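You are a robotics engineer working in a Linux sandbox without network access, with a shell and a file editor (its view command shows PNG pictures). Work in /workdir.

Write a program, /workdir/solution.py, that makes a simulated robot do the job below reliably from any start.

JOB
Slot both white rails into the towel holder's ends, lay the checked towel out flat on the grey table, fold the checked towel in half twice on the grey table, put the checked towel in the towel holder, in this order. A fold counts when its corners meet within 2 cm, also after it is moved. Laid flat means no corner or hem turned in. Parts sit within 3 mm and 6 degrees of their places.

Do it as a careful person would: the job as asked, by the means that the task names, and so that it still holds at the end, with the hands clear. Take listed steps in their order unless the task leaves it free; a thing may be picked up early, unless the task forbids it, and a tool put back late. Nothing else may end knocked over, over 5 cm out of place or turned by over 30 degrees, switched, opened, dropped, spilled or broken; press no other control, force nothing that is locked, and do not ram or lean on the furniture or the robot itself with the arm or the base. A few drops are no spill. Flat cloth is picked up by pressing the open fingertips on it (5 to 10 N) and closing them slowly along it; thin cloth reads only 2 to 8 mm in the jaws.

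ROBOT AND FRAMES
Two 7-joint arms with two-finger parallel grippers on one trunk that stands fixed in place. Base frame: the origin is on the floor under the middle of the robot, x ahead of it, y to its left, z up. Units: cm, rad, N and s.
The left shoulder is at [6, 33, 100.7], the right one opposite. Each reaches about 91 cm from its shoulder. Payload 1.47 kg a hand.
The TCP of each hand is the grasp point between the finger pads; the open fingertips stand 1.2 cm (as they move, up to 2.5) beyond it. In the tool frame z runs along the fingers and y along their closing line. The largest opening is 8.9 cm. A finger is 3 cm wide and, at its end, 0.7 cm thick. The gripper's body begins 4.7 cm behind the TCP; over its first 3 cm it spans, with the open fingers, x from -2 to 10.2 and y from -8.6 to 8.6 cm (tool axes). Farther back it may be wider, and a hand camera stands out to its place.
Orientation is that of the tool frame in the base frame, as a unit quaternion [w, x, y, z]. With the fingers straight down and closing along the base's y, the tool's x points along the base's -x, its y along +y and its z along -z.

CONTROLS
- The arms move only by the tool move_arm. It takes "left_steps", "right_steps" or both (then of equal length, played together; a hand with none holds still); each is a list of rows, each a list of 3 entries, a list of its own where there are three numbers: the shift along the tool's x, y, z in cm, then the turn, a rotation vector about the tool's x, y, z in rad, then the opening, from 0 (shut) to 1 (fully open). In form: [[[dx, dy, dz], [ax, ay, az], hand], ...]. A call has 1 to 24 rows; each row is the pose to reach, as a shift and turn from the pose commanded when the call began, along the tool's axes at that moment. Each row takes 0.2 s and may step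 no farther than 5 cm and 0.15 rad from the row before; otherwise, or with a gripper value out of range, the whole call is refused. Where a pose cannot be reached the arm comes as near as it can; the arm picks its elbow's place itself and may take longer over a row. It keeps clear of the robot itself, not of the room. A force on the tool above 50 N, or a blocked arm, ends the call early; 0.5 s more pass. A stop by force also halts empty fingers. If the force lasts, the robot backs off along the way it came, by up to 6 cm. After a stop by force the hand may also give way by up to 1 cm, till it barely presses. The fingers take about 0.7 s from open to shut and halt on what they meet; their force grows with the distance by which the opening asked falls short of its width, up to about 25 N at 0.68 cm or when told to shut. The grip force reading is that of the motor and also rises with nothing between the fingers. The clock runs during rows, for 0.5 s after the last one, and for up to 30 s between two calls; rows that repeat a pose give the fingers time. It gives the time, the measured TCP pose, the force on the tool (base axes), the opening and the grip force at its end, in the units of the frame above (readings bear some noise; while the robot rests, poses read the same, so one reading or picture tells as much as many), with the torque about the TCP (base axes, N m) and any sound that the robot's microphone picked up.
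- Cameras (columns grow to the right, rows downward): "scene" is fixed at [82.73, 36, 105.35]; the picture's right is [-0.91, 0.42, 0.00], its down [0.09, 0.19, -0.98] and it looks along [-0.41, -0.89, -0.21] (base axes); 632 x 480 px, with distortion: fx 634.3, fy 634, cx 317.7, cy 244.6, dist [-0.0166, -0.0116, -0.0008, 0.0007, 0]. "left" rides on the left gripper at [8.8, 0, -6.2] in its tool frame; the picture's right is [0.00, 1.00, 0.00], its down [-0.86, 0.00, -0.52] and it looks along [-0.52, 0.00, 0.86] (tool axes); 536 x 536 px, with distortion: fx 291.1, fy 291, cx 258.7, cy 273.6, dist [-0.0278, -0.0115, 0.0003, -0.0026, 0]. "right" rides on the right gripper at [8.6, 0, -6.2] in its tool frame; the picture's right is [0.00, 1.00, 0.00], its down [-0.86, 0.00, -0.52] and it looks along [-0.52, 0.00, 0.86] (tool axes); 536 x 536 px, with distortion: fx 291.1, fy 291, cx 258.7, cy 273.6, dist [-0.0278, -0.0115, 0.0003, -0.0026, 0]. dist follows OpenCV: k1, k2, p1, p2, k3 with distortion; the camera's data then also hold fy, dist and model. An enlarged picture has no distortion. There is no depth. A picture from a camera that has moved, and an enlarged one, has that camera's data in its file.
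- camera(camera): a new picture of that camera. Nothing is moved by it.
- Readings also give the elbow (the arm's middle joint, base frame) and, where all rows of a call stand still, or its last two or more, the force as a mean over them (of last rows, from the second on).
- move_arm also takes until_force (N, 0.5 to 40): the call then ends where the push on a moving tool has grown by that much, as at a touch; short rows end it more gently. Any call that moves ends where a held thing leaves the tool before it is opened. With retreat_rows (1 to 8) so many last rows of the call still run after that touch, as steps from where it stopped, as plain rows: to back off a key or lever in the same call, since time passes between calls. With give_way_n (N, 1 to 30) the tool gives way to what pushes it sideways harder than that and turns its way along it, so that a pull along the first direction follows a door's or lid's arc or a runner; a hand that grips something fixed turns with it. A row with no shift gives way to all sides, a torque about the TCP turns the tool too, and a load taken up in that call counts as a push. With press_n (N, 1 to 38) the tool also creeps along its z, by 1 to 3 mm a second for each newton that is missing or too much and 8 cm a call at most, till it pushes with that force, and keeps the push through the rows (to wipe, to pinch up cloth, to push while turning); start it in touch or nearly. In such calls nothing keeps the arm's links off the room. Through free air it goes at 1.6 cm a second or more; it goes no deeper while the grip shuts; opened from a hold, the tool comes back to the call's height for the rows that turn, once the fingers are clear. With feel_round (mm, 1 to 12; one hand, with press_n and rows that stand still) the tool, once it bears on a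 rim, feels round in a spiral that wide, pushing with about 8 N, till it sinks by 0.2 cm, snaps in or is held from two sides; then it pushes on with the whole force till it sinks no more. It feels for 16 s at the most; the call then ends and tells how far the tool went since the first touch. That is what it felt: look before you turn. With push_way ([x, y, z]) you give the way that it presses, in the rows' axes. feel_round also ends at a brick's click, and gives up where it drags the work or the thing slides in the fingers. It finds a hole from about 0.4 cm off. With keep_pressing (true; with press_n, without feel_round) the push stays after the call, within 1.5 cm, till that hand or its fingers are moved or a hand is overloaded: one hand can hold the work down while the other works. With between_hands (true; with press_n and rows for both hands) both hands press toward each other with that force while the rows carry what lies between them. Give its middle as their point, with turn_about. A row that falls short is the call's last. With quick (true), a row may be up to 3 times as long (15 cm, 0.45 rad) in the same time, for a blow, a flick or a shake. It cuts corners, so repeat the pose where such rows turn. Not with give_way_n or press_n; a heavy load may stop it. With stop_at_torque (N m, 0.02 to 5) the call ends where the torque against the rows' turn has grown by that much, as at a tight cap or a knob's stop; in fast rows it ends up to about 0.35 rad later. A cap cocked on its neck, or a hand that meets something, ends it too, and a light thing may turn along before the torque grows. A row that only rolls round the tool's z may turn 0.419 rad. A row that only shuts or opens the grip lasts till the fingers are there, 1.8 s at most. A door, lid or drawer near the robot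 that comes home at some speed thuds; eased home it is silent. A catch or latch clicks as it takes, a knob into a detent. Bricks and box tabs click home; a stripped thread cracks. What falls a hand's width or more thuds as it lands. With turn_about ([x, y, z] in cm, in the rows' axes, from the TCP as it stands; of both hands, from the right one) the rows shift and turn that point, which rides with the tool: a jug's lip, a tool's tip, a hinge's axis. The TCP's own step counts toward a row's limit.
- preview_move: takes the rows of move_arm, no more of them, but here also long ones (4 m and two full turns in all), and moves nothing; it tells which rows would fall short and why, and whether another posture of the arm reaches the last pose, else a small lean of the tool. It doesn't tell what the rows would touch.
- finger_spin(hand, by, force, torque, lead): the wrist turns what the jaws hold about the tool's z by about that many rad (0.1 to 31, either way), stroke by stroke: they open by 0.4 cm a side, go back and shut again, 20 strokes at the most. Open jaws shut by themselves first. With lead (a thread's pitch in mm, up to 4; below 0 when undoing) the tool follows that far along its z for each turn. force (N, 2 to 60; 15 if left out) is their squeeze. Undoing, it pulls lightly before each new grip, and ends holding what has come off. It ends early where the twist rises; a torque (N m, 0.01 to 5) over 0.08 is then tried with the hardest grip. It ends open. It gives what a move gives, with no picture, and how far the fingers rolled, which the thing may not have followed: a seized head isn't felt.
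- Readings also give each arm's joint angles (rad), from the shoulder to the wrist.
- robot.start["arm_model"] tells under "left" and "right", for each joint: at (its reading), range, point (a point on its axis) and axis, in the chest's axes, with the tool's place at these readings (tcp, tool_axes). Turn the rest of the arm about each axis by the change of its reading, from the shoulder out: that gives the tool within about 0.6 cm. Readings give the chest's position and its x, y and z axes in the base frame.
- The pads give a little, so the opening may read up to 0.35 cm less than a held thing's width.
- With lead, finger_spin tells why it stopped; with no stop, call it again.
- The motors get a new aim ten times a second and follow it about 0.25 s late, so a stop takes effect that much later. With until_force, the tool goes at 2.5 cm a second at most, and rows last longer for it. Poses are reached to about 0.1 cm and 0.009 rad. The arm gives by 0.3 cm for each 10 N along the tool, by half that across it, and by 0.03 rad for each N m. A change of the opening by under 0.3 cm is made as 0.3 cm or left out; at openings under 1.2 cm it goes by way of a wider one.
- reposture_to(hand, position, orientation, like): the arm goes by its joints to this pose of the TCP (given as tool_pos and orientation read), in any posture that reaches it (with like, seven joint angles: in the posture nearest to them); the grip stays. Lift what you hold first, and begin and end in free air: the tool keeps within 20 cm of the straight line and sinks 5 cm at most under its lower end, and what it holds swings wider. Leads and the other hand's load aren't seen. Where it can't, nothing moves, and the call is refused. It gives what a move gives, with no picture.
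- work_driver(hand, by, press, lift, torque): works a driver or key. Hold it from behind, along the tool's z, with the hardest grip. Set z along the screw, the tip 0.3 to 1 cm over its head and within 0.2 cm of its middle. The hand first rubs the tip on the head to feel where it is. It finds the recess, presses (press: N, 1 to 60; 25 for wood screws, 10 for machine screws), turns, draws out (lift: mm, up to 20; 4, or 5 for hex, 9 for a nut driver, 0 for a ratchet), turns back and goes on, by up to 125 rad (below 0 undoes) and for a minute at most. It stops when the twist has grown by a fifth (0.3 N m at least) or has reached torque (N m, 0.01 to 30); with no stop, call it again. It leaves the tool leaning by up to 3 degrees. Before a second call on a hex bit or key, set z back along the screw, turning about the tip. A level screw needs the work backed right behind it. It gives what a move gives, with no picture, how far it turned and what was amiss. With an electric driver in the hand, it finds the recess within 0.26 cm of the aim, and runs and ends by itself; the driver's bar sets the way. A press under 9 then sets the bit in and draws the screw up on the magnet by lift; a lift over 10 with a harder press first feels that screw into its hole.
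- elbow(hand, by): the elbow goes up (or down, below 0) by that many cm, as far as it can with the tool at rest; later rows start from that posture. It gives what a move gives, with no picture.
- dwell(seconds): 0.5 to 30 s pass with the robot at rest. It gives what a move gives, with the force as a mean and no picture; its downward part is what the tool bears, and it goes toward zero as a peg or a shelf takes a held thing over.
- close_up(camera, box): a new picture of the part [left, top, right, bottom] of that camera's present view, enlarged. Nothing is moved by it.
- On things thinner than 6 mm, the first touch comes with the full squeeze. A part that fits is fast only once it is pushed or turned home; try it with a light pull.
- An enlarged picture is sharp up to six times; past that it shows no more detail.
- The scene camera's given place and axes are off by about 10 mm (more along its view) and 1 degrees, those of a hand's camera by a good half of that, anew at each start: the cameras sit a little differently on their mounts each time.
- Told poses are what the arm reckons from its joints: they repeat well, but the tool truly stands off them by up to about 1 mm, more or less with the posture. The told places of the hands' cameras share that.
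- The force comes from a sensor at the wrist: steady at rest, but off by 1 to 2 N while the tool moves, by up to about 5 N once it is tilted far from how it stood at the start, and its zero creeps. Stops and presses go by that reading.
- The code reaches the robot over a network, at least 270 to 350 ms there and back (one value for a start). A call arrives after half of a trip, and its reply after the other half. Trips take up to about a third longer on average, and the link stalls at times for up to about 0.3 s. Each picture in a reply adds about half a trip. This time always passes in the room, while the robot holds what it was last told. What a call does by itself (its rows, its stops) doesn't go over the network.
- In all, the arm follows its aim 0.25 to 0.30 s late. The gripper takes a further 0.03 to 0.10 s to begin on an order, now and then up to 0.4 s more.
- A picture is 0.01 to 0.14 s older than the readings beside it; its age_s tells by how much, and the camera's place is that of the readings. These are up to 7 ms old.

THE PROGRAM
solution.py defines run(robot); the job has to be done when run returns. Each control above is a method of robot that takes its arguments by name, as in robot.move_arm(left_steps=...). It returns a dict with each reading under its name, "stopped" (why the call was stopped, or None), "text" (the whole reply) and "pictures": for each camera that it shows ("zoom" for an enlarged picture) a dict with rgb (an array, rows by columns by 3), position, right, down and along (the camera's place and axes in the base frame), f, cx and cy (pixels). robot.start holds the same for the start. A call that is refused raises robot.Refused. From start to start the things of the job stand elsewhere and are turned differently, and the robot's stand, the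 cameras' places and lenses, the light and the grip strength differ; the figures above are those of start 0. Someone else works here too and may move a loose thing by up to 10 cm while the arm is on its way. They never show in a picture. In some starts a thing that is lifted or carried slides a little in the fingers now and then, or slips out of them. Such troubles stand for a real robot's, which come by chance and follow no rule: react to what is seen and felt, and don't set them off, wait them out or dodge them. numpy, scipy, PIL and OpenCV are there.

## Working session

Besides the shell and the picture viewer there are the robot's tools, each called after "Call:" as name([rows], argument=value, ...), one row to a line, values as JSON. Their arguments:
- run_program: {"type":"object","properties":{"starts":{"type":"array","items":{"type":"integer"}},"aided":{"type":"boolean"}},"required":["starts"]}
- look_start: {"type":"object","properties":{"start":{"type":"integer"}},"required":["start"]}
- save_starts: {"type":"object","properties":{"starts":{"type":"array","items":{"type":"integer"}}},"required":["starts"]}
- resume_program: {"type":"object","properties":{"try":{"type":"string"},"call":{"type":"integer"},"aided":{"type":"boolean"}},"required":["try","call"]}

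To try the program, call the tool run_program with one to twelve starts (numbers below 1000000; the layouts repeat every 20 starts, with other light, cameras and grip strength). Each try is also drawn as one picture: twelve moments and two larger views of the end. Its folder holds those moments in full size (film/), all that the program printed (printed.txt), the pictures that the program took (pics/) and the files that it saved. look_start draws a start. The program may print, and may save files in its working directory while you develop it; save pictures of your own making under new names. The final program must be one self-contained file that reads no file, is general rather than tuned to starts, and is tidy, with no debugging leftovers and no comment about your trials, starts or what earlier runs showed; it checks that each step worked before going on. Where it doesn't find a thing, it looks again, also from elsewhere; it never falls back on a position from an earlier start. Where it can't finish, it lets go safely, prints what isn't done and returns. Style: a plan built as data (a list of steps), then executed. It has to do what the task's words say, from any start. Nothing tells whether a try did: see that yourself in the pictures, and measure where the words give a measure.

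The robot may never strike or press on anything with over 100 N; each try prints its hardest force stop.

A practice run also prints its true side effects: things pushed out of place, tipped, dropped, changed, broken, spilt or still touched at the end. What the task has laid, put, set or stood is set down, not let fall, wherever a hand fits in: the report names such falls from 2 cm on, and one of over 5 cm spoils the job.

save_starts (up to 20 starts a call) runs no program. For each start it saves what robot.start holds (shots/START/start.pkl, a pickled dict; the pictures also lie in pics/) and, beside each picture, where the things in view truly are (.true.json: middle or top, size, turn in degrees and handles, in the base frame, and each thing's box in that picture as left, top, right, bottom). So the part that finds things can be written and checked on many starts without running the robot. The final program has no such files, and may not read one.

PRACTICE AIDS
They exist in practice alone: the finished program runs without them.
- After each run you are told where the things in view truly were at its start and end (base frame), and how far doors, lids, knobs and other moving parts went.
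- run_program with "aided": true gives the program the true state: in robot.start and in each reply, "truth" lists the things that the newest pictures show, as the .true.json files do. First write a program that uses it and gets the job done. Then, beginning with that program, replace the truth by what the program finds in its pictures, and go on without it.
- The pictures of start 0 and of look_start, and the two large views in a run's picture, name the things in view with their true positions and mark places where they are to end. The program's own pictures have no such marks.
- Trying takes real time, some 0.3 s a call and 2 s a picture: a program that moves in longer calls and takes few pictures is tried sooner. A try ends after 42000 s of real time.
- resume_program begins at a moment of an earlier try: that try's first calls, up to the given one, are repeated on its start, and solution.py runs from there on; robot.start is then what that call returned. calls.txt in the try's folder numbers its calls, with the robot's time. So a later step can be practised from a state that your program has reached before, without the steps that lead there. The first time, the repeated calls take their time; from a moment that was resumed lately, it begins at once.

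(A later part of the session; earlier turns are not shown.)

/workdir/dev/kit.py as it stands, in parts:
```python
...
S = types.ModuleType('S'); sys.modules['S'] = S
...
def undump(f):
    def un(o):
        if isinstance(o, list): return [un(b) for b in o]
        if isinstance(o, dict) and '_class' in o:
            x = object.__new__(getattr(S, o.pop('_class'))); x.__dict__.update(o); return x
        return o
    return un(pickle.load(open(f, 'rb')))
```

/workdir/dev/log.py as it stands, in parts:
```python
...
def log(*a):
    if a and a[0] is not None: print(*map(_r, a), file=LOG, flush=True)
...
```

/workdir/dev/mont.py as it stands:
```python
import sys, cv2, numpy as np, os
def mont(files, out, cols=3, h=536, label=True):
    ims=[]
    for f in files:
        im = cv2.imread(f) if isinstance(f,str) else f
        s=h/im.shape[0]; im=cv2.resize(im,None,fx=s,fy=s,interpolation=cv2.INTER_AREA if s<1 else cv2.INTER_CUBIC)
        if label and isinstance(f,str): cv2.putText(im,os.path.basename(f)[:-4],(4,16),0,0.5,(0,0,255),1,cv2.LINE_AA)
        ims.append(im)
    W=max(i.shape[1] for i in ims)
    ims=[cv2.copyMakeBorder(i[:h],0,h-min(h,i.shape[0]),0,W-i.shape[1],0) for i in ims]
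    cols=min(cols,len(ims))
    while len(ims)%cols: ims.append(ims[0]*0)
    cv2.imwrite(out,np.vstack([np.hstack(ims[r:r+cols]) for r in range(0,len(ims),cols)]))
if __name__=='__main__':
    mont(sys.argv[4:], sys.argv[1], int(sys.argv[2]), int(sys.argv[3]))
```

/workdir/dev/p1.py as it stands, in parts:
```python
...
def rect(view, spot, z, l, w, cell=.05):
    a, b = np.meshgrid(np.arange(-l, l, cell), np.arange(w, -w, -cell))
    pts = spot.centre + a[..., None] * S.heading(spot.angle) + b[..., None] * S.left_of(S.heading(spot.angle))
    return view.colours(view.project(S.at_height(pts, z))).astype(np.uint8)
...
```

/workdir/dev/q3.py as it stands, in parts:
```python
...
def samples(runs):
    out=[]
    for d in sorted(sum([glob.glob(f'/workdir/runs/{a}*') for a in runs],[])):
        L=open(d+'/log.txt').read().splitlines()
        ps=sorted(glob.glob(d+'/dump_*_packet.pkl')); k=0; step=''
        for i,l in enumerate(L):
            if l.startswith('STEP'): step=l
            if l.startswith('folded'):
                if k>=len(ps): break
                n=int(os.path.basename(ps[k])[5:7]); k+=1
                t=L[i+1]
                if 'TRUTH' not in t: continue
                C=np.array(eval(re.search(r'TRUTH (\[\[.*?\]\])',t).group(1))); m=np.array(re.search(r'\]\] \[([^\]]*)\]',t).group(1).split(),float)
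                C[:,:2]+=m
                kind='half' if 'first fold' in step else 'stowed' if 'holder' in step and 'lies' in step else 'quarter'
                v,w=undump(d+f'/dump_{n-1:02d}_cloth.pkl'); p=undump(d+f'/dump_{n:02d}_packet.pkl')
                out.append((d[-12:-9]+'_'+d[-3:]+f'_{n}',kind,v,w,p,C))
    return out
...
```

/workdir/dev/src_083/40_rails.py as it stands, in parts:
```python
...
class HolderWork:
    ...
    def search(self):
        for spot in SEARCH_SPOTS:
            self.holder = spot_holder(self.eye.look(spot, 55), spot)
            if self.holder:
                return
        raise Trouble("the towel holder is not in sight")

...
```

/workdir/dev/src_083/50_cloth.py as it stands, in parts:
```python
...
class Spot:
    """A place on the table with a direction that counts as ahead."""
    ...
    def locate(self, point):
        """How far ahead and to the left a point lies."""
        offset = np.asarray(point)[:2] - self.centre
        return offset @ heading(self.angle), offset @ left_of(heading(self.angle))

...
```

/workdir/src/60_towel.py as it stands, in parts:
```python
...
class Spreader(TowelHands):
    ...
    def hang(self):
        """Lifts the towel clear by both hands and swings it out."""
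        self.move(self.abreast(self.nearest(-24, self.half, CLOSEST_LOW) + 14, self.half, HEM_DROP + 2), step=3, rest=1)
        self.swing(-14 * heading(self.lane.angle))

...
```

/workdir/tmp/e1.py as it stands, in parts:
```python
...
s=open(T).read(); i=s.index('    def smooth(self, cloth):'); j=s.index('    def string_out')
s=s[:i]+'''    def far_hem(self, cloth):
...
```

View /workdir/tmp/m.png

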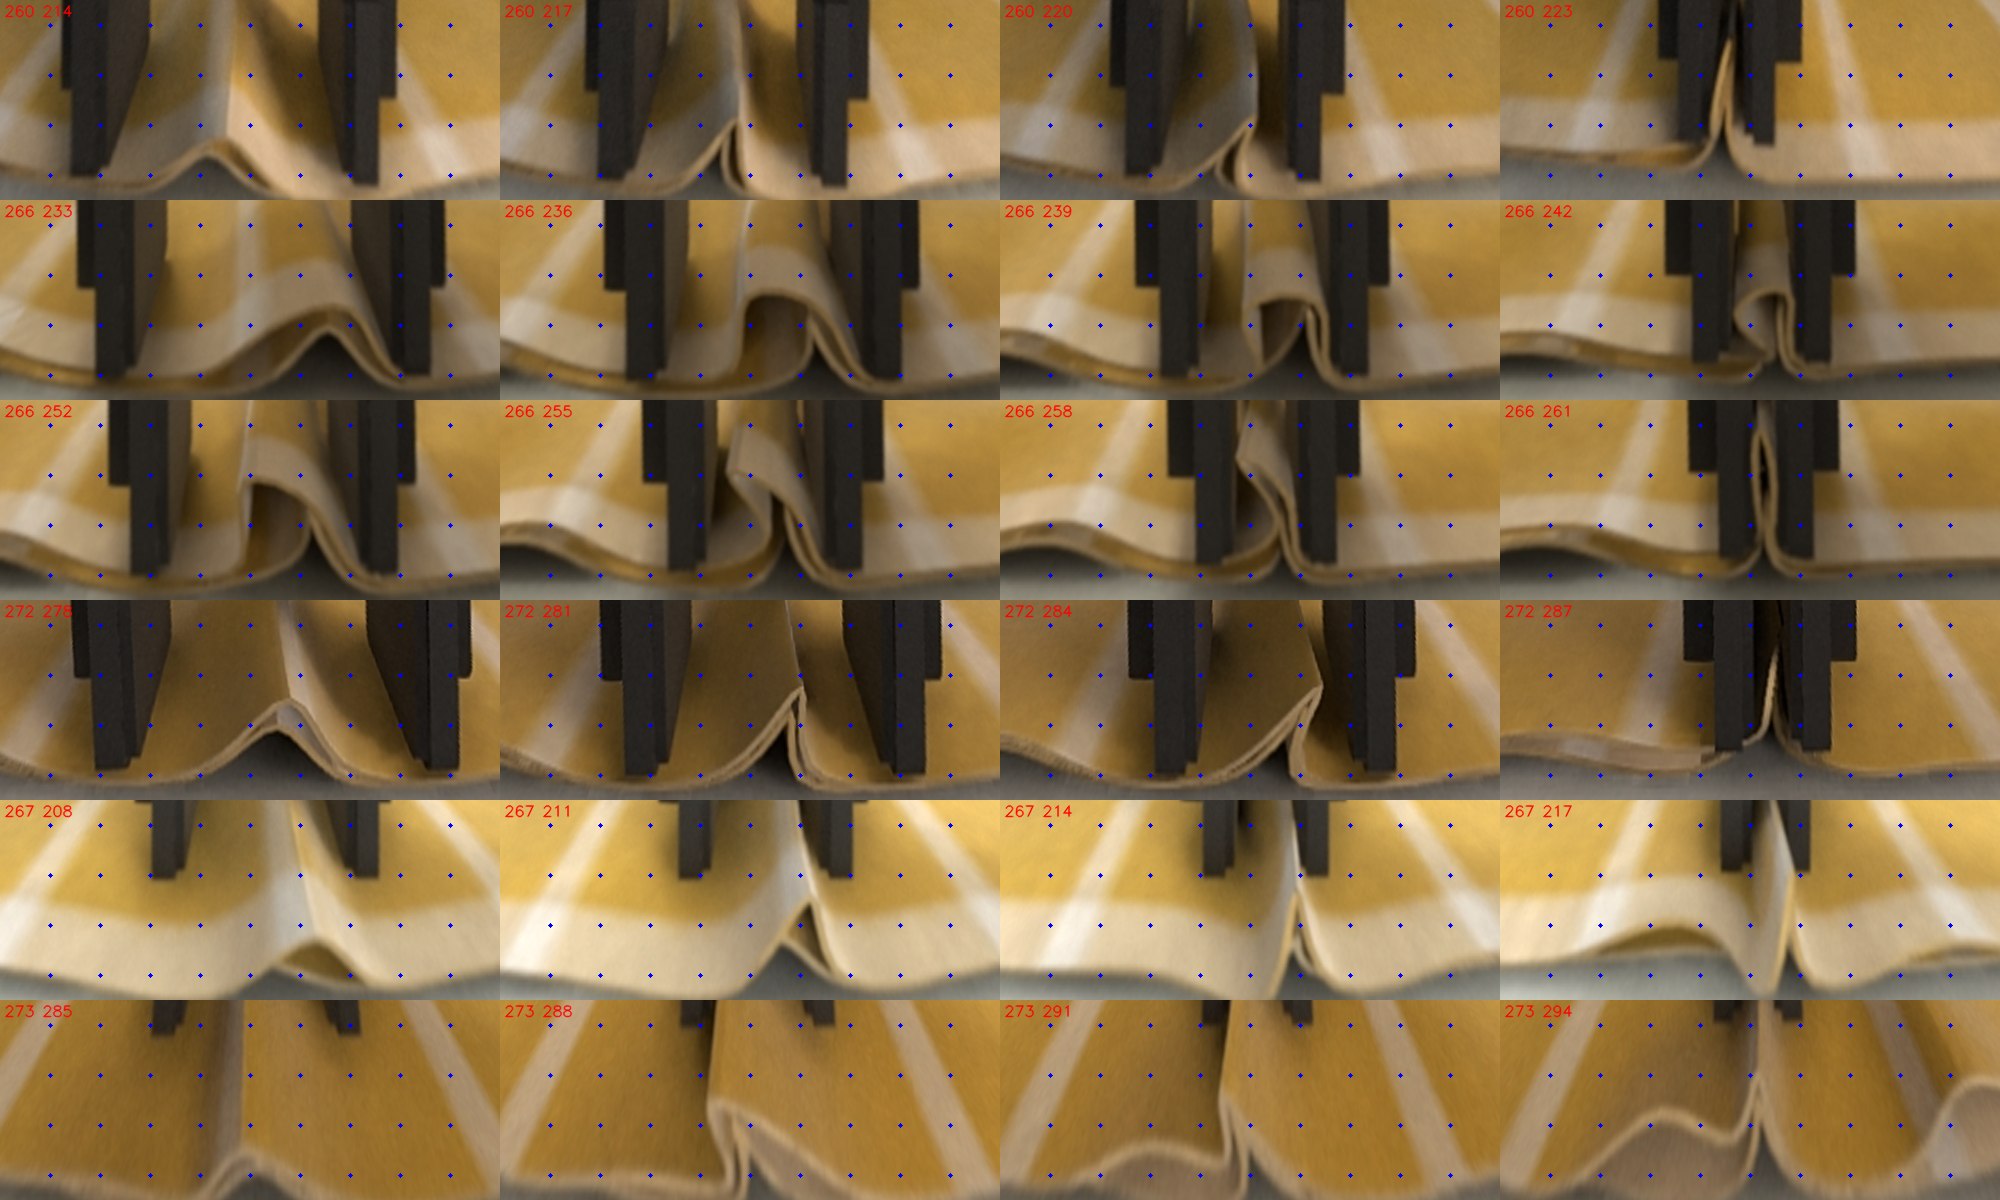

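```bash
cd /workdir; cat > dev/r4.py <<'E'
# layer offsets of fold 2: order near T (bottom), near L, far L, far T (top)
import glob,re,sys,math,numpy as np
np.set_printoptions(precision=1,suppress=True,linewidth=200,sign=' ',floatmode='fixed')
def tr(t):
    C=np.array(eval(re.search(r'TRUTH (\[\[.*?\]\])',t).group(1))); m=[float(x) for x in re.search(r'\]\] \[(.*?)\]',t).group(1).split()]
    return C+[*m,0]
for d in sorted(sum([glob.glob(f'/workdir/runs/{a}*') for a in sys.argv[1:]],[])):
    L=open(d+'/log.txt').read().splitlines(); step=''; half=None; hang=None; flat=None
    for i,l in enumerate(L):
        if l.startswith('STEP'): step=l
        if l.startswith('landing') and 'again' not in step: a1=math.radians(float(l.split(']')[1].split()[0]))
        if 'TRUTH' in l and 'pinch its middle' in step: flat=tr(l)
        if l.startswith('crease') and 'pinch its middle' in step: c1=math.radians(float(l.split(']')[1].split()[0]))
        if l.startswith('folded') and 'first fold' in step and 'TRUTH' in L[i+1]: half=tr(L[i+1])
        if l.startswith('crease') and 'new middle' in step: c2=math.radians(float(l.split(']')[1].split()[0]))
        if l.startswith('landing') and 'again' in step: a2=math.radians(float(l.split(']')[1].split()[0])); hang=None; lean=l.split()[-1]
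        if 'TRUTH' in l and 'again' in step and hang is None: hang=tr(l)
        if l.startswith('folded') and 'second fold' in step and 'TRUTH' in L[i+1] and half is not None and flat is not None:
            C=tr(L[i+1]); sp=max(np.linalg.norm(a-b) for a in C for b in C)
            if sp>6: continue
            top=(flat-flat.mean(0))[:,:2]@[math.cos(c1),math.sin(c1)]>0
            n=np.array([math.cos(c2),math.sin(c2)]); s=(half-half.mean(0))[:,:2]@n; w=(half-half.mean(0))[:,:2]@[-n[1],n[0]]
            ids=[[k for k in range(4) if top[k]==t and (s[k]>0)==f][0] for t,f in ((1,0),(0,0),(0,1),(1,1))]
            m=np.array([math.cos(a2),math.sin(a2)]); e=C[ids,:2]@m; g=C[ids,:2]@[-m[1],m[0]]; h=-hang[ids,2]
            print(d[-12:],ids,'half',abs(s[ids])-16.65,'T-L %4.1f %4.1f'%(w[ids[0]]-w[ids[1]],w[ids[3]]-w[ids[2]]),'hang',h-h[1:3].mean(),'end',e-e[1:3].mean(),'lat',g-g[1:3].mean(),'%.1f'%sp,lean)
            half=None
E
python3 dev/r4.py 059 078 081 082 084
```

```text
059_start200 [1, 2, 3, 0] half [ 0.1  0.1 -0.1  0.4] T-L  0.4  0.3 hang [-0.2 -0.1  0.0 -0.2] end [-1.5 -0.1  0.2 -0.1] lat [ 0.5  0.0  0.0  0.4] 1.8 0.75
059_start202 [1, 2, 3, 0] half [-0.1  0.1 -0.1  0.1] T-L  0.5  0.1 hang [-0.5  0.0 -0.0 -0.3] end [-1.7  0.0  0.0 -0.2] lat [ 0.3 -0.1  0.1 -0.1] 1.7 0.75
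059_start206 [1, 2, 3, 0] half [-0.5  0.3 -0.5  0.3] T-L  0.4  0.2 hang [-0.3  0.1 -0.1  0.0] end [-1.7  0.1 -0.1  0.1] lat [ 0.7  0.1 -0.1  0.2] 2.3 0.75
059_start211 [1, 2, 3, 0] half [-0.0  0.3 -0.1  0.4] T-L  0.2  0.2 hang [-0.4  0.0  0.0 -0.3] end [-1.7 -0.1  0.1 -0.2] lat [ 0.4  0.1 -0.1  0.1] 1.9 0.75
059_start214 [1, 2, 3, 0] half [-0.4  0.4 -0.4  0.4] T-L  0.2  0.1 hang [-1.9  0.1 -0.1 -0.4] end [-2.5 -0.1  0.1 -0.1] lat [ 0.8  0.4 -0.4 -0.1] 2.9 0.75
078_start228 [1, 2, 3, 0] half [ 0.1  0.2 -0.1  0.4] T-L  0.2  0.1 hang [-0.2  0.0  0.0 -0.1] end [-0.8 -0.1  0.1 -0.3] lat [ 0.3  0.3 -0.3  0.5] 1.1 1.4
078_start235 [2, 1, 0, 3] half [ 0.1 -0.0  0.1 -0.0] T-L  0.1  0.1 hang [-0.4  0.1 -0.0 -0.6] end [-0.7 -0.1  0.1 -0.8] lat [ 0.6  0.2 -0.2  0.3] 1.3 1.4
081_start243 [1, 2, 3, 0] half [-0.1  0.3 -0.3  0.5] T-L  0.1 -0.2 hang [-0.8  0.0 -0.0 -0.4] end [-1.1 -0.1  0.1 -0.4] lat [ 0.3  0.3 -0.3  0.4] 1.4 1.4
081_start247 [1, 2, 3, 0] half [-0.1  0.3 -0.2  0.4] T-L  0.4 -0.3 hang [-0.8  0.1 -0.1 -0.5] end [-1.0  0.1 -0.1 -0.8] lat [ 0.6  0.3 -0.3  0.1] 1.3 1.4
081_start250 [1, 2, 3, 0] half [-0.1  0.3 -0.3  0.5] T-L  0.4 -0.3 hang [-1.2  0.0 -0.1 -0.4] end [-1.5  0.0  0.0 -0.4] lat [ 0.5  0.2 -0.2 -0.2] 1.7 1.4
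082_start260 [1, 2, 3, 0] half [-0.2  0.3 -0.3  0.4] T-L  0.1  0.1 hang [-2.2  0.2 -0.2 -1.0] end [-2.5  0.1 -0.0 -1.0] lat [ 1.1  0.2 -0.2  1.1] 2.8 1.4
082_start266 [1, 2, 3, 0] half [-0.1  0.1 -0.2  0.2] T-L  0.1 -0.1 hang [-1.0  1.1 -1.1 -1.1] end [-1.4  1.2 -1.2 -1.0] lat [ 0.2 -0.4  0.3  0.8] 2.7 1.4
082_start267 [1, 2, 3, 0] half [-0.2  0.3 -0.4  0.5] T-L  0.4 -0.3 hang [-2.0  0.0  0.0 -0.5] end [-2.3 -0.0  0.0 -0.3] lat [ 1.3  0.2 -0.2  0.2] 2.8 1.4
082_start272 [3, 0, 1, 2] half [-0.2  0.0 -0.4  0.2] T-L  0.1  0.0 hang [-2.4  0.0  0.0 -0.2] end [-2.6  0.1 -0.1 -0.1] lat [ 1.1  0.1 -0.1  0.0] 3.0 1.4
082_start273 [2, 1, 0, 3] half [ 0.3 -0.1  0.1  0.1] T-L  0.1  0.0 hang [-0.4  0.0  0.0 -0.8] end [-1.2 -0.0  0.0 -0.8] lat [ 0.7  0.2 -0.2  0.3] 1.6 1.4
084_start283 [1, 2, 3, 0] half [ 0.0  0.1 -0.2  0.3] T-L  0.5  0.2 hang [-0.2  0.0  0.0 -0.1] end [-1.0 -0.1  0.1 -0.6] lat [ 0.5  0.2 -0.2  0.6] 1.5 1.4
```

```bash
cd /workdir; cat > dev/r5.py <<'E'
# fold-2 pinches: where the true middles of T and L lie against the fingertips
import glob,re,sys,math,numpy as np
np.set_printoptions(precision=2,suppress=True,linewidth=200,sign=' ',floatmode='fixed')
def tr(t):
    C=np.array(eval(re.search(r'TRUTH (\[\[.*?\]\])',t).group(1))); m=[float(x) for x in re.search(r'\]\] \[(.*?)\]',t).group(1).split()]
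    return C+[*m,0]
def nums(s): return [float(x) for x in re.findall(r'-?\d+\.?\d*(?:e-?\d+)?',s)]
for d in sorted(sum([glob.glob(f'/workdir/runs/{a}*') for a in sys.argv[1:]],[])):
    L=open(d+'/log.txt').read().splitlines(); step=''; half=None; flat=None
    for i,l in enumerate(L):
        if l.startswith('STEP'): step=l
        if 'TRUTH' in l and 'pinch its middle' in step: flat=tr(l)
        if l.startswith('crease') and 'pinch its middle' in step: c1=math.radians(float(l.split(']')[1].split()[0]))
        if l.startswith('folded') and 'first fold' in step and 'TRUTH' in L[i+1]: half=tr(L[i+1])
        if l.startswith('crease') and 'new middle' in step: c2=math.radians(float(l.split(']')[1].split()[0])); skew=l.split()[-1]
        if l.startswith('pinch') and 'new middle' in step and half is not None and flat is not None:
            v=nums(l); p=np.array(v[:2]); hand=l.split("'")[1]
            top=(flat-flat.mean(0))[:,:2]@[math.cos(c1),math.sin(c1)]>0
            n=np.array([math.cos(c2),math.sin(c2)]); w=np.array([-n[1],n[0]])
            T,Lo=half[top,:2].mean(0)-p,half[~top,:2].mean(0)-p
            after=next((x for x in L[i+1:i+14] if x.startswith('pinch') or x.startswith('  moved')),'')
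            res=[float(x) for x in re.findall(r'\]\)?,? (\d\.\d+)',after)] if after.startswith('  moved') else None
            ok='?' if not res else 'OK' if res[0]>0.335 else 'lost'
            print(d[-12:],hand[0].upper(),'%-4s'%ok,'w %.2f'%v[3],res,'mid T %5.2f L %5.2f'%(T@n,Lo@n),'inset T %5.2f L %5.2f'%(T@w,Lo@w),'z %.2f F %.1f'%(v[2]-74,v[4]),'lean',np.array([np.array(v[5:7])@n,np.array(v[5:7])@w]),'ang %.0f'%math.degrees(c2),p,skew)
E
python3 dev/r5.py 053 059 078 081 084 > tmp/r5.txt; grep ' L ' tmp/r5.txt | awk '$2=="L"' | cut -c1-190;  awk '$2=="R"' tmp/r5.txt | cut -c1-190
```

```text
053_start141 L ?    w 0.65 None mid T -0.93 L -0.07 inset T  1.54 L  0.92 z 0.36 F 6.9 lean [ 0.01 -0.00] ang -63 [ 57.58 -12.55] 0.0
053_start142 L ?    w 0.68 None mid T -0.56 L  0.93 inset T  1.74 L  0.51 z 0.39 F 7.0 lean [ 0.00  0.00] ang -34 [54.36 -0.17] 0.0
053_start144 L ?    w 0.24 None mid T  0.15 L -0.63 inset T  1.54 L  1.45 z 0.26 F 7.9 lean [ 0.01 -0.01] ang -47 [55.63 -2.70] 0.0
053_start146 L ?    w 0.23 None mid T -0.08 L -0.69 inset T  1.47 L  1.32 z 0.24 F 7.0 lean [ 0.01 -0.00] ang -86 [54.24 -5.29] 0.0
053_start148 L ?    w 0.24 None mid T -0.22 L  1.15 inset T  1.67 L  0.67 z 0.23 F 6.2 lean [-0.01  0.00] ang -78 [ 61.16  13.46] 0.0
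053_start158 L ?    w 0.53 None mid T  0.24 L -0.24 inset T  1.50 L  1.21 z 0.28 F 5.7 lean [ 0.01 -0.01] ang -58 [58.95 -7.17] 0.0
059_start200 L ?    w 0.48 None mid T  0.09 L -0.17 inset T  1.52 L  1.15 z 0.24 F 7.2 lean [ 0.00  0.00] ang -62 [59.49 -8.82] -2.46
059_start202 L ?    w 0.51 None mid T -0.15 L -0.38 inset T  2.16 L  1.86 z 0.27 F 6.9 lean [ 0.00  0.00] ang -30 [53.40 -0.23] 4.13
059_start206 L ?    w 0.52 None mid T  0.46 L -0.33 inset T  1.49 L  1.18 z 0.25 F 6.2 lean [ 0.00  0.00] ang -66 [ 68.55   1.12] 11.85
059_start211 L ?    w 0.55 None mid T  0.03 L -0.36 inset T  1.90 L  1.70 z 0.22 F 7.2 lean [ 0.01  0.01] ang -54 [59.44 -7.49] 0.34
059_start214 L ?    w 0.53 None mid T  0.31 L -0.45 inset T  1.53 L  1.37 z 0.28 F 7.1 lean [ 0.00  0.00] ang -57 [ 54.38  12.29] -8.42
078_start221 L ?    w 0.63 None mid T -0.14 L -0.66 inset T  1.88 L  1.77 z 0.26 F 7.6 lean [ 0.00  0.00] ang -62 [ 56.91 -12.52] 0.71
078_start227 L ?    w 0.46 None mid T -0.37 L -0.71 inset T  1.56 L  1.55 z 0.19 F 7.0 lean [ 0.00  0.01] ang -66 [63.55 -2.63] -0.66
078_start228 L ?    w 0.52 None mid T  0.01 L -0.31 inset T  1.54 L  1.39 z 0.26 F 7.8 lean [ 0.00  0.00] ang -70 [ 61.73  15.62] 5.98
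078_start230 L ?    w 0.36 None mid T  0.65 L -2.04 inset T  1.70 L  0.11 z 0.19 F 6.7 lean [-0.01 -0.01] ang -55 [59.10 -6.09] 4.68
078_start230 L ?    w 0.36 None mid T  0.57 L -2.13 inset T  1.71 L  0.12 z 0.20 F 7.0 lean [ 0.01 -0.01] ang -55 [59.14 -6.16] 4.68
078_start230 L ?    w 0.59 None mid T  0.59 L -2.11 inset T  1.76 L  0.17 z 0.19 F 6.9 lean [ 0.01 -0.01] ang -55 [59.09 -6.18] 4.68
078_start231 L ?    w 0.40 None mid T -0.03 L -0.64 inset T  1.85 L  1.68 z 0.21 F 8.3 lean [ 0.01 -0.01] ang -54 [59.37 -7.66] -3.13
078_start235 L ?    w 0.72 None mid T -0.18 L -0.02 inset T  1.55 L  1.43 z 0.30 F 6.4 lean [ 0.01  0.00] ang -53 [58.41 -6.22] -3.71
081_start243 L ?    w 0.59 None mid T  0.18 L -0.43 inset T  1.45 L  1.48 z 0.31 F 7.6 lean [ 0.01  0.01] ang -78 [56.99 -8.18] 1.37
081_start244 L ?    w 0.45 None mid T -0.31 L -0.60 inset T  1.36 L  1.41 z 0.30 F 6.8 lean [ 0.00  0.00] ang -50 [58.28 -2.09] 7.62
081_start244 L ?    w 1.29 None mid T -0.24 L -0.53 inset T  1.48 L  1.53 z 0.35 F 7.4 lean [ 0.00  0.00] ang -50 [58.14 -2.11] 7.62
081_start247 L ?    w 0.71 None mid T  0.12 L -0.35 inset T  1.51 L  1.45 z 0.53 F 8.3 lean [ 0.00  0.00] ang -65 [63.15 -2.48] -6.7
081_start250 L ?    w 0.80 None mid T  0.33 L -0.26 inset T  1.39 L  1.33 z 0.61 F 9.4 lean [ 0.01 -0.01] ang -54 [59.28 -6.63] 3.61
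084_start280 L ?    w 0.31 None mid T -0.51 L  0.50 inset T  1.66 L  1.60 z 0.28 F 7.0 lean [ 0.00  0.00] ang -78 [55.75 -8.24] -4.76
084_start280 L ?    w 0.59 None mid T -0.64 L  0.37 inset T  1.70 L  1.64 z 0.47 F 8.9 lean [ 0.00  0.01] ang -78 [55.74 -8.38] -4.76
084_start282 L ?    w 0.24 None mid T -0.22 L  1.08 inset T  1.50 L  0.90 z 0.27 F 6.7 lean [ 0.00  0.00] ang -90 [58.20 -9.67] -5.17
084_start282 L ?    w 0.32 None mid T -0.39 L  0.91 inset T  1.61 L  1.01 z 0.29 F 7.2 lean [ 0.00  0.00] ang -90 [58.09 -9.84] -5.17
084_start282 L OK   w 1.28 [0.6] mid T -0.31 L  0.99 inset T  1.56 L  0.96 z 0.38 F 5.8 lean [ 0.00  0.00] ang -90 [58.14 -9.76] -5.17
084_start282 L ?    w 0.48 None mid T  0.84 L -0.60 inset T -21.28 L -19.98 z 0.23 F 7.8 lean [ 0.00 -0.01] ang 88 [38.32 -9.70] 3.16
084_start283 L ?    w 0.53 None mid T  0.22 L -0.10 inset T  1.37 L  1.03 z 0.38 F 6.9 lean [ 0.00  0.01] ang -78 [57.21 -7.84] 8.64
084_start287 L ?    w 0.37 None mid T -0.07 L -0.50 inset T  1.92 L  1.95 z 0.21 F 6.7 lean [ 0.00  0.01] ang -66 [62.80 -2.66] 3.72
084_start288 L ?    w 0.56 None mid T  0.06 L -1.02 inset T  1.25 L  1.37 z 0.24 F 6.9 lean [ 0.00  0.01] ang -70 [ 61.78  15.06] 0.26
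084_start290 L ?    w 0.41 None mid T -0.17 L -0.32 inset T  1.45 L  1.50 z 0.15 F 7.1 lean [ 0.01 -0.01] ang -54 [59.50 -6.93] 2.51
084_start294 L ?    w 0.35 None mid T -0.59 L  1.13 inset T  1.58 L  0.83 z 0.24 F 7.1 lean [ 0.00  0.00] ang -57 [ 54.84  12.33] -8.9
084_start294 L ?    w 0.45 None mid T -0.66 L  1.06 inset T  1.57 L  0.83 z 0.28 F 7.8 lean [ 0.01  0.01] ang -57 [ 54.88  12.28] -8.9
084_start297 L ?    w 0.57 None mid T  0.27 L -0.32 inset T  1.62 L  1.39 z 0.27 F 6.7 lean [ 0.00  0.01] ang -66 [ 62.39   0.51] 8.59
053_start141 R OK   w 0.41 [0.41] mid T -0.71 L  0.16 inset T 21.52 L 20.91 z 0.18 F 5.6 lean [ 0.00  0.01] ang -63 [ 39.70 -21.49] 0.0
053_start142 R OK   w 0.50 [0.5] mid T -0.37 L  1.12 inset T 21.49 L 20.27 z 0.15 F 5.7 lean [ 0.01  0.01] ang -34 [ 43.15 -16.44] 0.0
053_start144 R OK   w 0.55 [0.55] mid T  0.30 L -0.48 inset T 21.26 L 21.17 z 0.23 F 6.7 lean [-0.00  0.01] ang -47 [ 41.21 -16.15] 0.0
053_start146 R lost w 0.40 [0.23] mid T  0.19 L -0.43 inset T 21.45 L 21.30 z 0.19 F 8.0 lean [-0.01  0.01] ang -86 [34.30 -6.58] 0.0
053_start148 R lost w 0.24 [0.24] mid T -0.06 L  1.32 inset T 21.59 L 20.59 z 0.18 F 7.1 lean [ 0.00  0.01] ang -78 [ 41.63   9.53] 0.0
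053_start158 R OK   w 0.53 [0.53] mid T  0.32 L -0.16 inset T 21.54 L 21.25 z 0.19 F 5.9 lean [ 0.00  0.00] ang -58 [ 41.94 -17.76] 0.0
059_start200 R OK   w 0.43 [0.43] mid T  0.22 L -0.04 inset T 21.63 L 21.25 z 0.17 F 8.1 lean [-0.01  0.00] ang -62 [ 41.70 -18.19] -2.46
059_start202 R OK   w 0.59 [0.59] mid T -0.16 L -0.39 inset T 21.74 L 21.44 z 0.19 F 6.7 lean [ 0.01  0.00] ang -30 [ 43.62 -17.19] 4.13
059_start206 R OK   w 0.60 [0.6] mid T  0.48 L -0.31 inset T 21.40 L 21.09 z 0.14 F 6.8 lean [-0.01  0.01] ang -66 [50.30 -6.83] 11.85
059_start211 R OK   w 0.39 [0.39] mid T  0.20 L -0.19 inset T 21.72 L 21.52 z 0.18 F 7.0 lean [ 0.01  0.01] ang -54 [ 43.29 -18.98] 0.34
059_start214 R OK   w 0.53 [0.53] mid T  0.50 L -0.26 inset T 21.39 L 21.23 z 0.21 F 6.5 lean [-0.01  0.01] ang -57 [ 37.66   1.57] -8.42
078_start221 R OK   w 0.45 [0.45] mid T  0.01 L -0.51 inset T 21.50 L 21.38 z 0.16 F 5.9 lean [ 0.00  0.01] ang -62 [ 39.57 -21.70] 0.71
078_start227 R OK   w 0.57 [0.53] mid T -0.07 L -0.40 inset T 21.26 L 21.24 z 0.16 F 7.8 lean [-0.01  0.01] ang -66 [ 45.46 -10.43] -0.66
078_start228 R OK   w 0.52 [0.52] mid T  0.22 L -0.10 inset T 21.49 L 21.34 z 0.20 F 7.0 lean [ 0.00  0.01] ang -70 [ 42.90   9.03] 5.98
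078_start230 R lost w 0.81 [0.28] mid T  0.85 L -1.85 inset T 21.81 L 20.22 z 0.28 F 7.4 lean [-0.01  0.01] ang -55 [ 42.52 -17.46] 4.68
078_start231 R OK   w 0.45 [0.45] mid T  0.07 L -0.55 inset T 21.49 L 21.32 z 0.17 F 6.8 lean [ 0.01  0.01] ang -54 [ 43.44 -19.14] -3.13
078_start235 R OK   w 0.53 [0.53] mid T -0.07 L  0.09 inset T 21.10 L 20.98 z 0.17 F 6.5 lean [-0.01  0.01] ang -53 [ 42.63 -17.76] -3.71
081_start242 R lost w 0.46 [0.23] mid T  0.03 L -0.10 inset T 21.50 L 21.60 z 0.20 F 6.6 lean [-0.01  0.01] ang -34 [ 42.78 -16.83] 11.35
081_start243 R OK   w 0.59 [0.59] mid T  0.49 L -0.11 inset T 21.15 L 21.17 z 0.15 F 7.5 lean [ 0.00  0.01] ang -78 [ 37.67 -12.00] 1.37
081_start244 R OK   w 0.56 [0.56] mid T -0.17 L -0.45 inset T 21.11 L 21.16 z 0.15 F 5.6 lean [ 0.01  0.01] ang -50 [ 42.99 -14.59] 7.62
081_start245 R lost w 0.33 [0.33] mid T -0.24 L -0.24 inset T 21.37 L 21.37 z 0.19 F 7.4 lean [ 0.01  0.01] ang -30 [ 46.77 -14.97] 2.17
081_start245 R lost w 0.33 [0.33] mid T -0.03 L -0.10 inset T 20.44 L 20.46 z 0.17 F 7.3 lean [ 0.00  0.01] ang -30 [ 46.08 -15.90] 1.07
081_start247 R OK   w 0.53 [0.53] mid T  0.32 L -0.15 inset T 21.45 L 21.40 z 0.21 F 7.6 lean [ 0.00  0.01] ang -65 [ 44.97 -10.68] -6.7
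081_start250 R OK   w 0.44 [0.44] mid T  0.41 L -0.19 inset T 21.18 L 21.12 z 0.21 F 6.0 lean [ 0.01  0.01] ang -54 [ 43.26 -18.25] 3.61
084_start280 R OK   w 0.39 [0.39] mid T -0.46 L  0.55 inset T 22.16 L 22.10 z 0.18 F 7.1 lean [ 0.00  0.01] ang -78 [ 35.68 -12.42] -4.76
084_start282 R OK   w 0.60 [0.6] mid T -0.18 L  1.11 inset T 21.88 L 21.28 z 0.18 F 6.2 lean [ 0.00  0.01] ang -90 [37.82 -9.68] -5.17
084_start282 R OK   w 1.28 [1.28] mid T  0.54 L -0.90 inset T -1.05 L  0.25 z 0.34 F 7.0 lean [ 0.00  0.00] ang 88 [ 58.55 -10.01] 3.16
084_start283 R OK   w 0.55 [0.55] mid T  0.45 L  0.12 inset T 22.11 L 21.76 z 0.19 F 7.0 lean [-0.01  0.01] ang -78 [ 36.86 -11.81] 8.64
084_start285 R lost w 0.24 [0.24] mid T  0.39 L -0.25 inset T 21.92 L 22.02 z 0.16 F 8.3 lean [ 0.00  0.00] ang -29 [ 46.24 -15.35] 0.14
084_start285 R lost w 0.32 [0.32] mid T  0.34 L -0.15 inset T 20.87 L 20.79 z 0.16 F 8.2 lean [ 0.00  0.01] ang -33 [ 44.46 -15.53] 11.82
084_start286 R lost w 0.23 [0.23] mid T  0.66 L -1.05 inset T 21.99 L 21.22 z 0.17 F 8.4 lean [-0.01  0.00] ang -66 [49.45 -7.23] 12.52
084_start286 R lost w 0.23 [0.23] mid T  0.58 L -1.22 inset T 21.53 L 20.88 z 0.16 F 7.1 lean [ 0.00  0.01] ang -67 [48.35 -7.63] 15.72
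084_start287 R OK   w 0.37 [0.37] mid T  0.12 L -0.30 inset T 22.12 L 22.15 z 0.17 F 5.7 lean [ 0.00  0.01] ang -66 [ 44.34 -10.86] 3.72
084_start288 R OK   w 0.60 [0.56] mid T  0.36 L -0.71 inset T 21.98 L 22.10 z 0.25 F 6.6 lean [ 0.00  0.01] ang -70 [ 42.16   8.37] 0.26
084_start290 R OK   w 0.41 [0.41] mid T -0.02 L -0.17 inset T 22.07 L 22.12 z 0.20 F 6.9 lean [ 0.00  0.00] ang -54 [ 42.78 -18.99] 2.51
084_start294 R OK   w 0.51 [0.51] mid T -0.58 L  1.14 inset T 22.01 L 21.27 z 0.16 F 8.4 lean [-0.00  0.01] ang -57 [ 37.62   1.33] -8.9
084_start297 R OK   w 0.51 [0.51] mid T  0.58 L -0.01 inset T 22.29 L 22.06 z 0.17 F 6.9 lean [ 0.00  0.00] ang -66 [43.38 -7.62] 8.59
```

```bash
cd /workdir; cat src/50_cloth.py; cat dev/p1.py | head -40
```

```text
# ---------------------------------------------------------------- seeing the towel and the free table

TOWEL_LENGTH, TOWEL_WIDTH = 47.2, 33.2
CLOTH_Z = TABLE_Z + 0.2
OUTLINE_STEP = 0.15
TRUE_CORNER = 1.5


def is_yellow(tones):
    return (tones[..., 1] > 0.38) & (tones[..., 1] > 1.9 * tones[..., 0])


def fit_line(points):
    """A point on the line through the points, its direction from the first to the last, and their scatter."""
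    middle = points.mean(0)
    _, spread, ways = np.linalg.svd(points - middle, full_matrices=False)
    return middle, ways[0] * math.copysign(1.0, ways[0] @ (points[-1] - points[0])), spread[1] / math.sqrt(len(points))


def crossing(one, other):
    """Where two lines, each a point and a direction, meet."""
    return one[0] + one[1] * ((other[0] - one[0]) @ left_of(other[1])) / (one[1] @ left_of(other[1]) + 1e-9)


def side_lengths(corners):
    return np.linalg.norm(corners - np.roll(corners, -1, 0), axis=1)


@dataclass
class Corner:
    """A pointed place of the towel's outline; its edges lead anticlockwise and clockwise from the tip.

    The lower the flaw, the more it looks like a true corner that lies flat.
    """
    tip: np.ndarray
    edges: np.ndarray
    flaw: float

    @property
    def inward(self):
        return unit(self.edges.sum(0))


class Cloth:
    """The towel as one picture shows it, taken to lie at height z. Short of x = brink, the ground is the floor."""

    def __init__(self, view, near, brink, z=CLOTH_Z):
        self.chart = chart = Chart(near, 42, 0.14)
        self.tones, seen = chart.draw(view, z)
        self.yellow = is_yellow(self.tones) & seen
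        warmth = ndimage.gaussian_filter(self.tones[..., 0] + self.tones[..., 1], 0.7)
        light, share = (ndimage.gaussian_filter(layer, 7) for layer in (self.tones[..., 2] * self.yellow, 1.0 * self.yellow))
        striped = ((warmth > 0.13) & (self.tones[..., 0] < 0.18) & ((self.tones[..., 2] + 0.25) * share > light) &
                   chart.grown(self.yellow, 1.2) & seen & (chart.points[..., 0] > brink + 1))
        mask = (striped | self.yellow) & (warmth > cv2.dilate(warmth, chart.disc(0.3)) / 2)
        patches = chart.patches(chart.tidy(mask, 0.55, 0.15), 25)
        if not patches:
            raise Trouble("the towel is not in sight")
        self.mask = ndimage.binary_fill_holes(patches[0])
        self.area = self.mask.sum() * chart.cell**2
        self.centre = chart.points[self.mask].mean(0)
        self.unseen = chart.grown(~seen, 0.8)
        self.cut_at = chart.points[self.mask & self.unseen]
        self.outline = self._trace()

    def _trace(self):
        """Evenly spaced points round the towel, anticlockwise."""
        contour = max(cv2.findContours(self.mask.astype(np.uint8), cv2.RETR_EXTERNAL, cv2.CHAIN_APPROX_NONE)[0], key=len)
        points = ndimage.gaussian_filter1d(self.chart.place(contour[:, 0]), 1.2, axis=0, mode="wrap")
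        if cv2.contourArea(points.astype(np.float32), oriented=True) < 0:
            points = points[::-1]
        run = np.concatenate([[0], np.cumsum(np.linalg.norm(np.diff(points, axis=0), axis=1))])
        return np.stack([np.interp(np.arange(0, run[-1], OUTLINE_STEP), run, column) for column in points.T], axis=1)

    def at(self, layer, points):
        column, row = np.moveaxis(np.clip(self.chart.pixel(points).round().astype(int), 0, self.chart.size - 1), -1, 0)
        return layer[row, column]

    def corners(self):
        """The pointed places of the outline, the most corner-like first."""
        span = round(2.5 / OUTLINE_STEP)
        before, after = self.outline - np.roll(self.outline, span, 0), np.roll(self.outline, -span, 0) - self.outline
        turns = np.arctan2(before[:, 0] * after[:, 1] - before[:, 1] * after[:, 0], (before * after).sum(1))
        peaks = np.flatnonzero((turns > 0.7) & (turns == ndimage.maximum_filter1d(turns, 2 * span, mode="wrap")))
        return sorted((self._corner(k) for k in peaks if not self.at(self.unseen, self.outline[k])),
                      key=lambda corner: corner.flaw)

    def _corner(self, index):
        """A true corner is square and sharp, and holds one plain, evenly lit check with a stripe on each side."""
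        steps = np.arange(round(0.7 / OUTLINE_STEP), round(5.5 / OUTLINE_STEP))
        lines = [fit_line(self.outline.take(index + side * steps, axis=0, mode="wrap")) for side in (1, -1)]
        edges, tip = np.array([line[1] for line in lines]), self.outline[index]
        bluntness = np.linalg.norm(crossing(*lines) - tip)
        if bluntness < 1.2:
            tip = crossing(*lines)
        grid = tip + np.moveaxis(np.meshgrid(*[np.arange(1.2, 6.7, 0.2)] * 2, indexing="ij"), 0, -1) @ edges
        yellow, light = self.at(self.yellow, grid), self.at(self.tones[..., 2], grid)
        flaws = [abs(edges[0] @ edges[1]) / 0.4, max(line[2] for line in lines) / 0.3, bluntness / 1.5,
                 (1 - yellow[:12, :12].mean()) / 0.2, light[:12, :12].std() / 0.15,
                 yellow[12:, :12].mean(1).min(), yellow[:12, 12:].mean(0).min()]
        return Corner(tip, edges, float(np.linalg.norm(flaws)))

    def tip_toward(self, way):
        """The most corner-like place at the end of the towel that reaches farthest this way."""
        tip = self.outline[np.argmax(self.outline @ way)]
        for corner in self.corners():
            if (tip - corner.tip) @ way < (6 if corner.flaw < TRUE_CORNER else 1.5):
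                return corner
        around = self.chart.points[self.mask]
        inward = angle_of(around[np.linalg.norm(around - tip, axis=1) < 6].mean(0) - tip)
        return Corner(tip, np.array([heading(inward - PI / 4), heading(inward + PI / 4)]), 3.0)

    def side_line(self, start, way, length):
        """The line that fits the outline beside a stretch from start along way, and how far the outline covers that."""
        offsets = self.outline - start
        along = offsets @ way
        near = np.flatnonzero((along > 1) & (along < length) & (abs(offsets @ left_of(way)) < 0.7 + 0.12 * along))
        if len(near) < 10:
            return (start, way, math.inf), 0.0
        return fit_line(self.outline[near[np.argsort(along[near])]]), len(near) * OUTLINE_STEP

    def hem_toward(self, way):
        """The middle of a hem that lies open this way, facing outward, or None. One of its corners may be turned in."""
        for corner, side in itertools.product(self.corners(), (1, -1)):
            along = corner.edges[0 if side > 0 else 1]
            if corner.flaw > TRUE_CORNER or side * left_of(along) @ way > -0.75:
                continue
            (point, along, scatter), covered = self.side_line(corner.tip, along, TOWEL_WIDTH - 6)
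            outward = -side * left_of(along)
            start = point + along * ((corner.tip - point) @ along)
            band = self.outline[abs((self.outline - start) @ outward + 4) < 4] - start
            width = (band @ along).max()
            log("hem?", corner.tip, corner.flaw, scatter, covered, width)
            if scatter < 0.75 and covered > TOWEL_WIDTH - 12 and -2.6 < width - TOWEL_WIDTH < 1.5:
                return Spot(start + along * TOWEL_WIDTH / 2, angle_of(outward))
        return None

    def notch(self, corner, ways):
        """How far apart the two sides end that lead from a corner along these ways: layers that do not meet leave a notch."""
        ends = []
        for way in ways:
            point, along, _ = self.side_line(corner + 2.5 * way, way, 7.5)[0]
            ends.append(self.outline[np.argmin(self.outline @ along + 100 * (abs((self.outline - point) @ left_of(along)) > 0.3))])
        return math.dist(*ends)

    def gap_to(self, point):
        return np.linalg.norm(self.outline - point, axis=1).min()

    def quadrangle(self):
        """The corners of the four-sided figure that fits the outline, anticlockwise from the start of a long side.

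        Also gives how far the outline strays from that figure.
        """
        corners = rectangle(*self.chart.box_round(self.mask))
        for _ in range(3):
            lines = []
            for start, end in zip(corners, np.roll(corners, -1, 0)):
                along = (self.outline - start) @ unit(end - start)
                aside = abs((self.outline - start) @ left_of(unit(end - start)))
                near = (along > 1.5) & (along < np.linalg.norm(end - start) - 1.5) & (aside < 4)
                if near.sum() < 10:
                    return corners, math.inf
                lines.append(fit_line(self.outline[near]))
            corners = np.array([crossing(lines[k - 1], lines[k]) for k in range(4)])
        border = np.concatenate([np.linspace(start, end, 40) for start, end in zip(corners, np.roll(corners, -1, 0))])
        gaps = np.linalg.norm(border[:, None] - self.outline, axis=2)
        return corners, max(gaps.min(1).max(), gaps.min(0).max() - 0.3)


@dataclass
class Spot:
    """A place on the table with a direction that counts as ahead."""
    centre: np.ndarray
    angle: float

    def at(self, ahead, left=0.0):
        return self.centre + ahead * heading(self.angle) + left * left_of(heading(self.angle))

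    def moved(self, ahead, left=0.0):
        return Spot(self.at(ahead, left), self.angle)

    def locate(self, point):
        """How far ahead and to the left a point lies."""
        offset = np.asarray(point)[:2] - self.centre
        return offset @ heading(self.angle), offset @ left_of(heading(self.angle))

    def border(self, behind, ahead, right, left):
        corners = [self.at(-behind, -right), self.at(ahead, -right), self.at(ahead, left), self.at(-behind, left)]
        return np.concatenate([np.linspace(corners[k - 1], corners[k], 24) for k in range(4)])


class Table:
    """Where the table top is free, as far as it has been seen."""

    def __init__(self, views, near, holder):
        self.chart = chart = Chart(near, 52, 0.5)
        seen_at_all, taken = np.zeros((2, chart.size, chart.size), bool)
        edges = []
        for view in views:
            tones, seen = chart.draw(view)
            towel = chart.grown(chart.tidy(is_yellow(tones) & seen, 1.0, 0.5), 2.0)
            taken |= seen & ~towel & (np.linalg.norm(tones[..., :2], axis=-1) > 0.17)
            seen_at_all |= seen
            edges += self._edges(tones, seen & ~towel, near)
        if not edges:
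            raise Trouble("the table's edge is not in sight")
        self.edge = max(edges)
        taken = chart.tidy(taken, 1.0, 1.0) | ~seen_at_all
        box = chart.fill(rectangle(holder.centre, holder.angle, *HOLDER_SIZE[:2]))
        brink = chart.points[..., 0] < self.edge
        tall = taken & seen_at_all & ~chart.grown(box, 6) & ~chart.grown(brink, 2)
        self._to = {"anything": self._distances(taken | box | brink), "low things": self._distances(tall | box),
                    "tall things": self._distances(tall)}

    def _edges(self, tones, seen, near):
        """The x of every long, sharp step between the robot and the given place; the last is the table's edge."""
        steps = np.linalg.norm(tones[3:] - tones[:-3], axis=-1)
        steps = ndimage.maximum_filter1d(steps, 3, axis=0)
        usable = seen[3:] & seen[:-3] & (abs(self.chart.points[3:, :, 1] - near[1]) < 22)
        return [x for x, row, use in zip(self.chart.points[:, 0, 0], steps, usable)
                if x < near[0] - 10 and use.sum() > 50 and np.percentile(row[use], 35) > 0.12]

    def _distances(self, taken):
        return self.chart.cell * (ndimage.distance_transform_edt(~taken) - ndimage.distance_transform_edt(taken))

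    def room(self, points, to="anything"):
        """How far the points are from things on the table; "anything" takes in the table's edge."""
        column, row = np.moveaxis(np.clip(self.chart.pixel(points).round().astype(int), 0, self.chart.size - 1), -1, 0)
        return self._to[to][row, column]

    def spots(self, turns, zones, spans):
        """Places for a piece of work, the best first, each well apart from the ones before.

        turns is the range of their direction, against the mean direction of the two arms. Each zone names what
        to keep clear of, by how much, and how far the work extends behind, ahead, to the right and to the left.
        Each span names a point of the robot, a point ahead and to the left of the spot, and a range of distances.
        """
        centres = self.chart.points[::2, ::2].reshape(-1, 2)
        centres = centres[self.room(centres) > 8]
        natural = np.mean([np.arctan2(*(centres - SHOULDER[hand][:2]).T[::-1]) for hand in HANDS], axis=0)
        angles, costs = np.radians(np.arange(-60, 61, 4)), []
        for angle in angles:
            spot = Spot(np.zeros(2), angle)
            cost = 150 * excess(angle - natural, *turns)**2 + 3 * (angle - natural - np.mean(turns))**2
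            for to, wanted, extent in zones:
                cost += 40 * np.maximum(1 - self.room(centres[:, None] + spot.border(*extent), to).min(1) / wanted, 0)**2
            for anchor, point, least, most in spans:
                cost += excess(np.linalg.norm(centres + spot.at(*point) - anchor[:2], axis=1), least, most)**2 / 6
            costs.append(cost)
        costs = np.array(costs)
        for _ in range(12):
            k, j = np.unravel_index(costs.argmin(), costs.shape)
            log("spot", centres[j], math.degrees(angles[k]), float(costs[k, j]), [float(self.room(Spot(centres[j], angles[k]).border(*extent), to).min()) for to, _, extent in zones], np.array([np.linalg.norm(Spot(centres[j], angles[k]).at(*point) - anchor[:2]) for anchor, point, _, _ in spans]).round())
            yield Spot(centres[j], angles[k])
            costs[np.hypot(30 * (angles[:, None] - angles[k]), np.linalg.norm(centres - centres[j], axis=1)) < 4] = np.inf


from kit import *
def rect(view, spot, z, l, w, cell=.05):
    a, b = np.meshgrid(np.arange(-l, l, cell), np.arange(w, -w, -cell))
    pts = spot.centre + a[..., None] * S.heading(spot.angle) + b[..., None] * S.left_of(S.heading(spot.angle))
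    return view.colours(view.project(S.at_height(pts, z))).astype(np.uint8)
if __name__ == '__main__':
    d = '/workdir/runs/081_start250/'
    ims = []
    v, w = undump(d + 'dump_11_cloth.pkl'); c = S.Cloth(v, w, 0); q = c.quadrangle()[0]
    ims.append(rect(v, S.Spot(q.mean(0), S.angle_of(q[0] - q[1])), 74.15, 26, 19, .075))
    for k, z in ((15, 74.6), (17, 74.6), (19, 75.5)):
        v, w = undump(d + f'dump_{k}_cloth.pkl'); p = undump(d + f'dump_{k+1}_packet.pkl')
        ims.append(rect(v, p, z, 14, 10.2, .0404))
    ims = [cv2.resize(i, (694, 506)) for i in ims]
    cv2.imwrite('/workdir/tmp/m.png', np.vstack([np.hstack(ims[:2]), np.hstack(ims[2:])])[..., ::-1])
```

```bash
cd /workdir
cat dev/kit.py; cat > dev/r6.py <<'E'
# half-folded towel, rectified, with the pinch places
from kit import *
from p1 import rect
import glob,re,math
from mont import mont
def nums(s): return [float(x) for x in re.findall(r'-?\d+\.?\d*(?:e-?\d+)?',s)]
ims=[]
for r in sys.argv[1:]:
    d='/workdir/runs/'+r+'/'; L=open(d+'log.txt').read().splitlines()
    i=next(i for i,l in enumerate(L) if 'STEP pinch its new middle' in l)
    n=sum(l.startswith('folded') for l in L[:i])
    pk=sorted(glob.glob(d+'dump_*_packet.pkl'))[n-1]; k=int(pk.split('dump_')[1].split('_')[0])
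    v,w=undump(d+f'dump_{k-1:02d}_cloth.pkl')
    c=nums(next(l for l in L[i:] if l.startswith('crease'))); spot=S.Spot(np.array(c[:2]),math.radians(c[2]))
    im=rect(v,spot,74.3,18.5,13.5,.056).copy()
    for l in L[i+1:i+12]:
        if l.startswith('STEP'): break
        if l.startswith('pinch'):
            p=spot.locate(np.array(nums(l)[:2]))
            for e in (-2.4,2.4): cv2.line(im,(int((p[0]+e+18.5)/.056),int((13.5-p[1]-1.5)/.056)),(int((p[0]+e+18.5)/.056),int((13.5-p[1]+1.5)/.056)),(0,0,255),1)
            print(r,l[:16],np.round(p,2))
    cv2.line(im,(int(18.5/.056),0),(int(18.5/.056),600),(255,0,0),1)
    cv2.putText(im,r,(4,16),0,0.5,(255,0,0),1,cv2.LINE_AA)
    ims.append(im[...,::-1].copy())
mont(ims,'/workdir/tmp/m.png',3,482)
E
cd dev; python3 r6.py 081_start242 081_start245 084_start285 053_start146 084_start286 084_start288 081_start250 078_start235 084_start294 && echo ok
```

```text
import os, sys, glob, json, pickle, importlib.util, types, time
sys.path.insert(0, '/workdir/dev')
import numpy as np, cv2
from tools import load
from mont import mont
from lay import things
S = types.ModuleType('S'); sys.modules['S'] = S
exec(compile(''.join(open(f).read() for f in sorted(glob.glob('/workdir/src/*.py'))), 'src', 'exec'), S.__dict__)
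def sdir(s): return f'/workdir/runs/023_start{s}' if s < 9 else f'/workdir/runs/024_start{s}'
def views(d, mount=None, cam='right'):
    mount = np.zeros(6) if mount is None else mount
    return [S.View(load(f), mount) for f in sorted(glob.glob(d + f'/pics/*_{cam}.png')) if '/000_' not in f]
np.set_printoptions(precision=2, suppress=True, linewidth=170)
def _r(a): return round(float(a), 2) if isinstance(a, float) else [_r(b) for b in a] if isinstance(a, (list, tuple)) else a
S.log = lambda *a: print(*map(_r, a)); S.dump = lambda *a: None
def undump(f):
    def un(o):
        if isinstance(o, list): return [un(b) for b in o]
        if isinstance(o, dict) and '_class' in o:
            x = object.__new__(getattr(S, o.pop('_class'))); x.__dict__.update(o); return x
        return o
    return un(pickle.load(open(f, 'rb')))
081_start242 pinch [['right', [ 0.   -9.85]
081_start245 pinch [['right', [ 0.14 -9.77]
084_start285 pinch [['right', [  0.06 -10.23]Traceback (most recent call last):
  File "/workdir/dev/r6.py", line 12, in <module>
    pk=sorted(glob.glob(d+'dump_*_packet.pkl'))[n-1]; k=int(pk.split('dump_')[1].split('_')[0])
       ~~~~~~~~~~~~~~~~~~~~~~~~~~~~~~~~~~~~~~~~^^^^^
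IndexError: list index out of range
```

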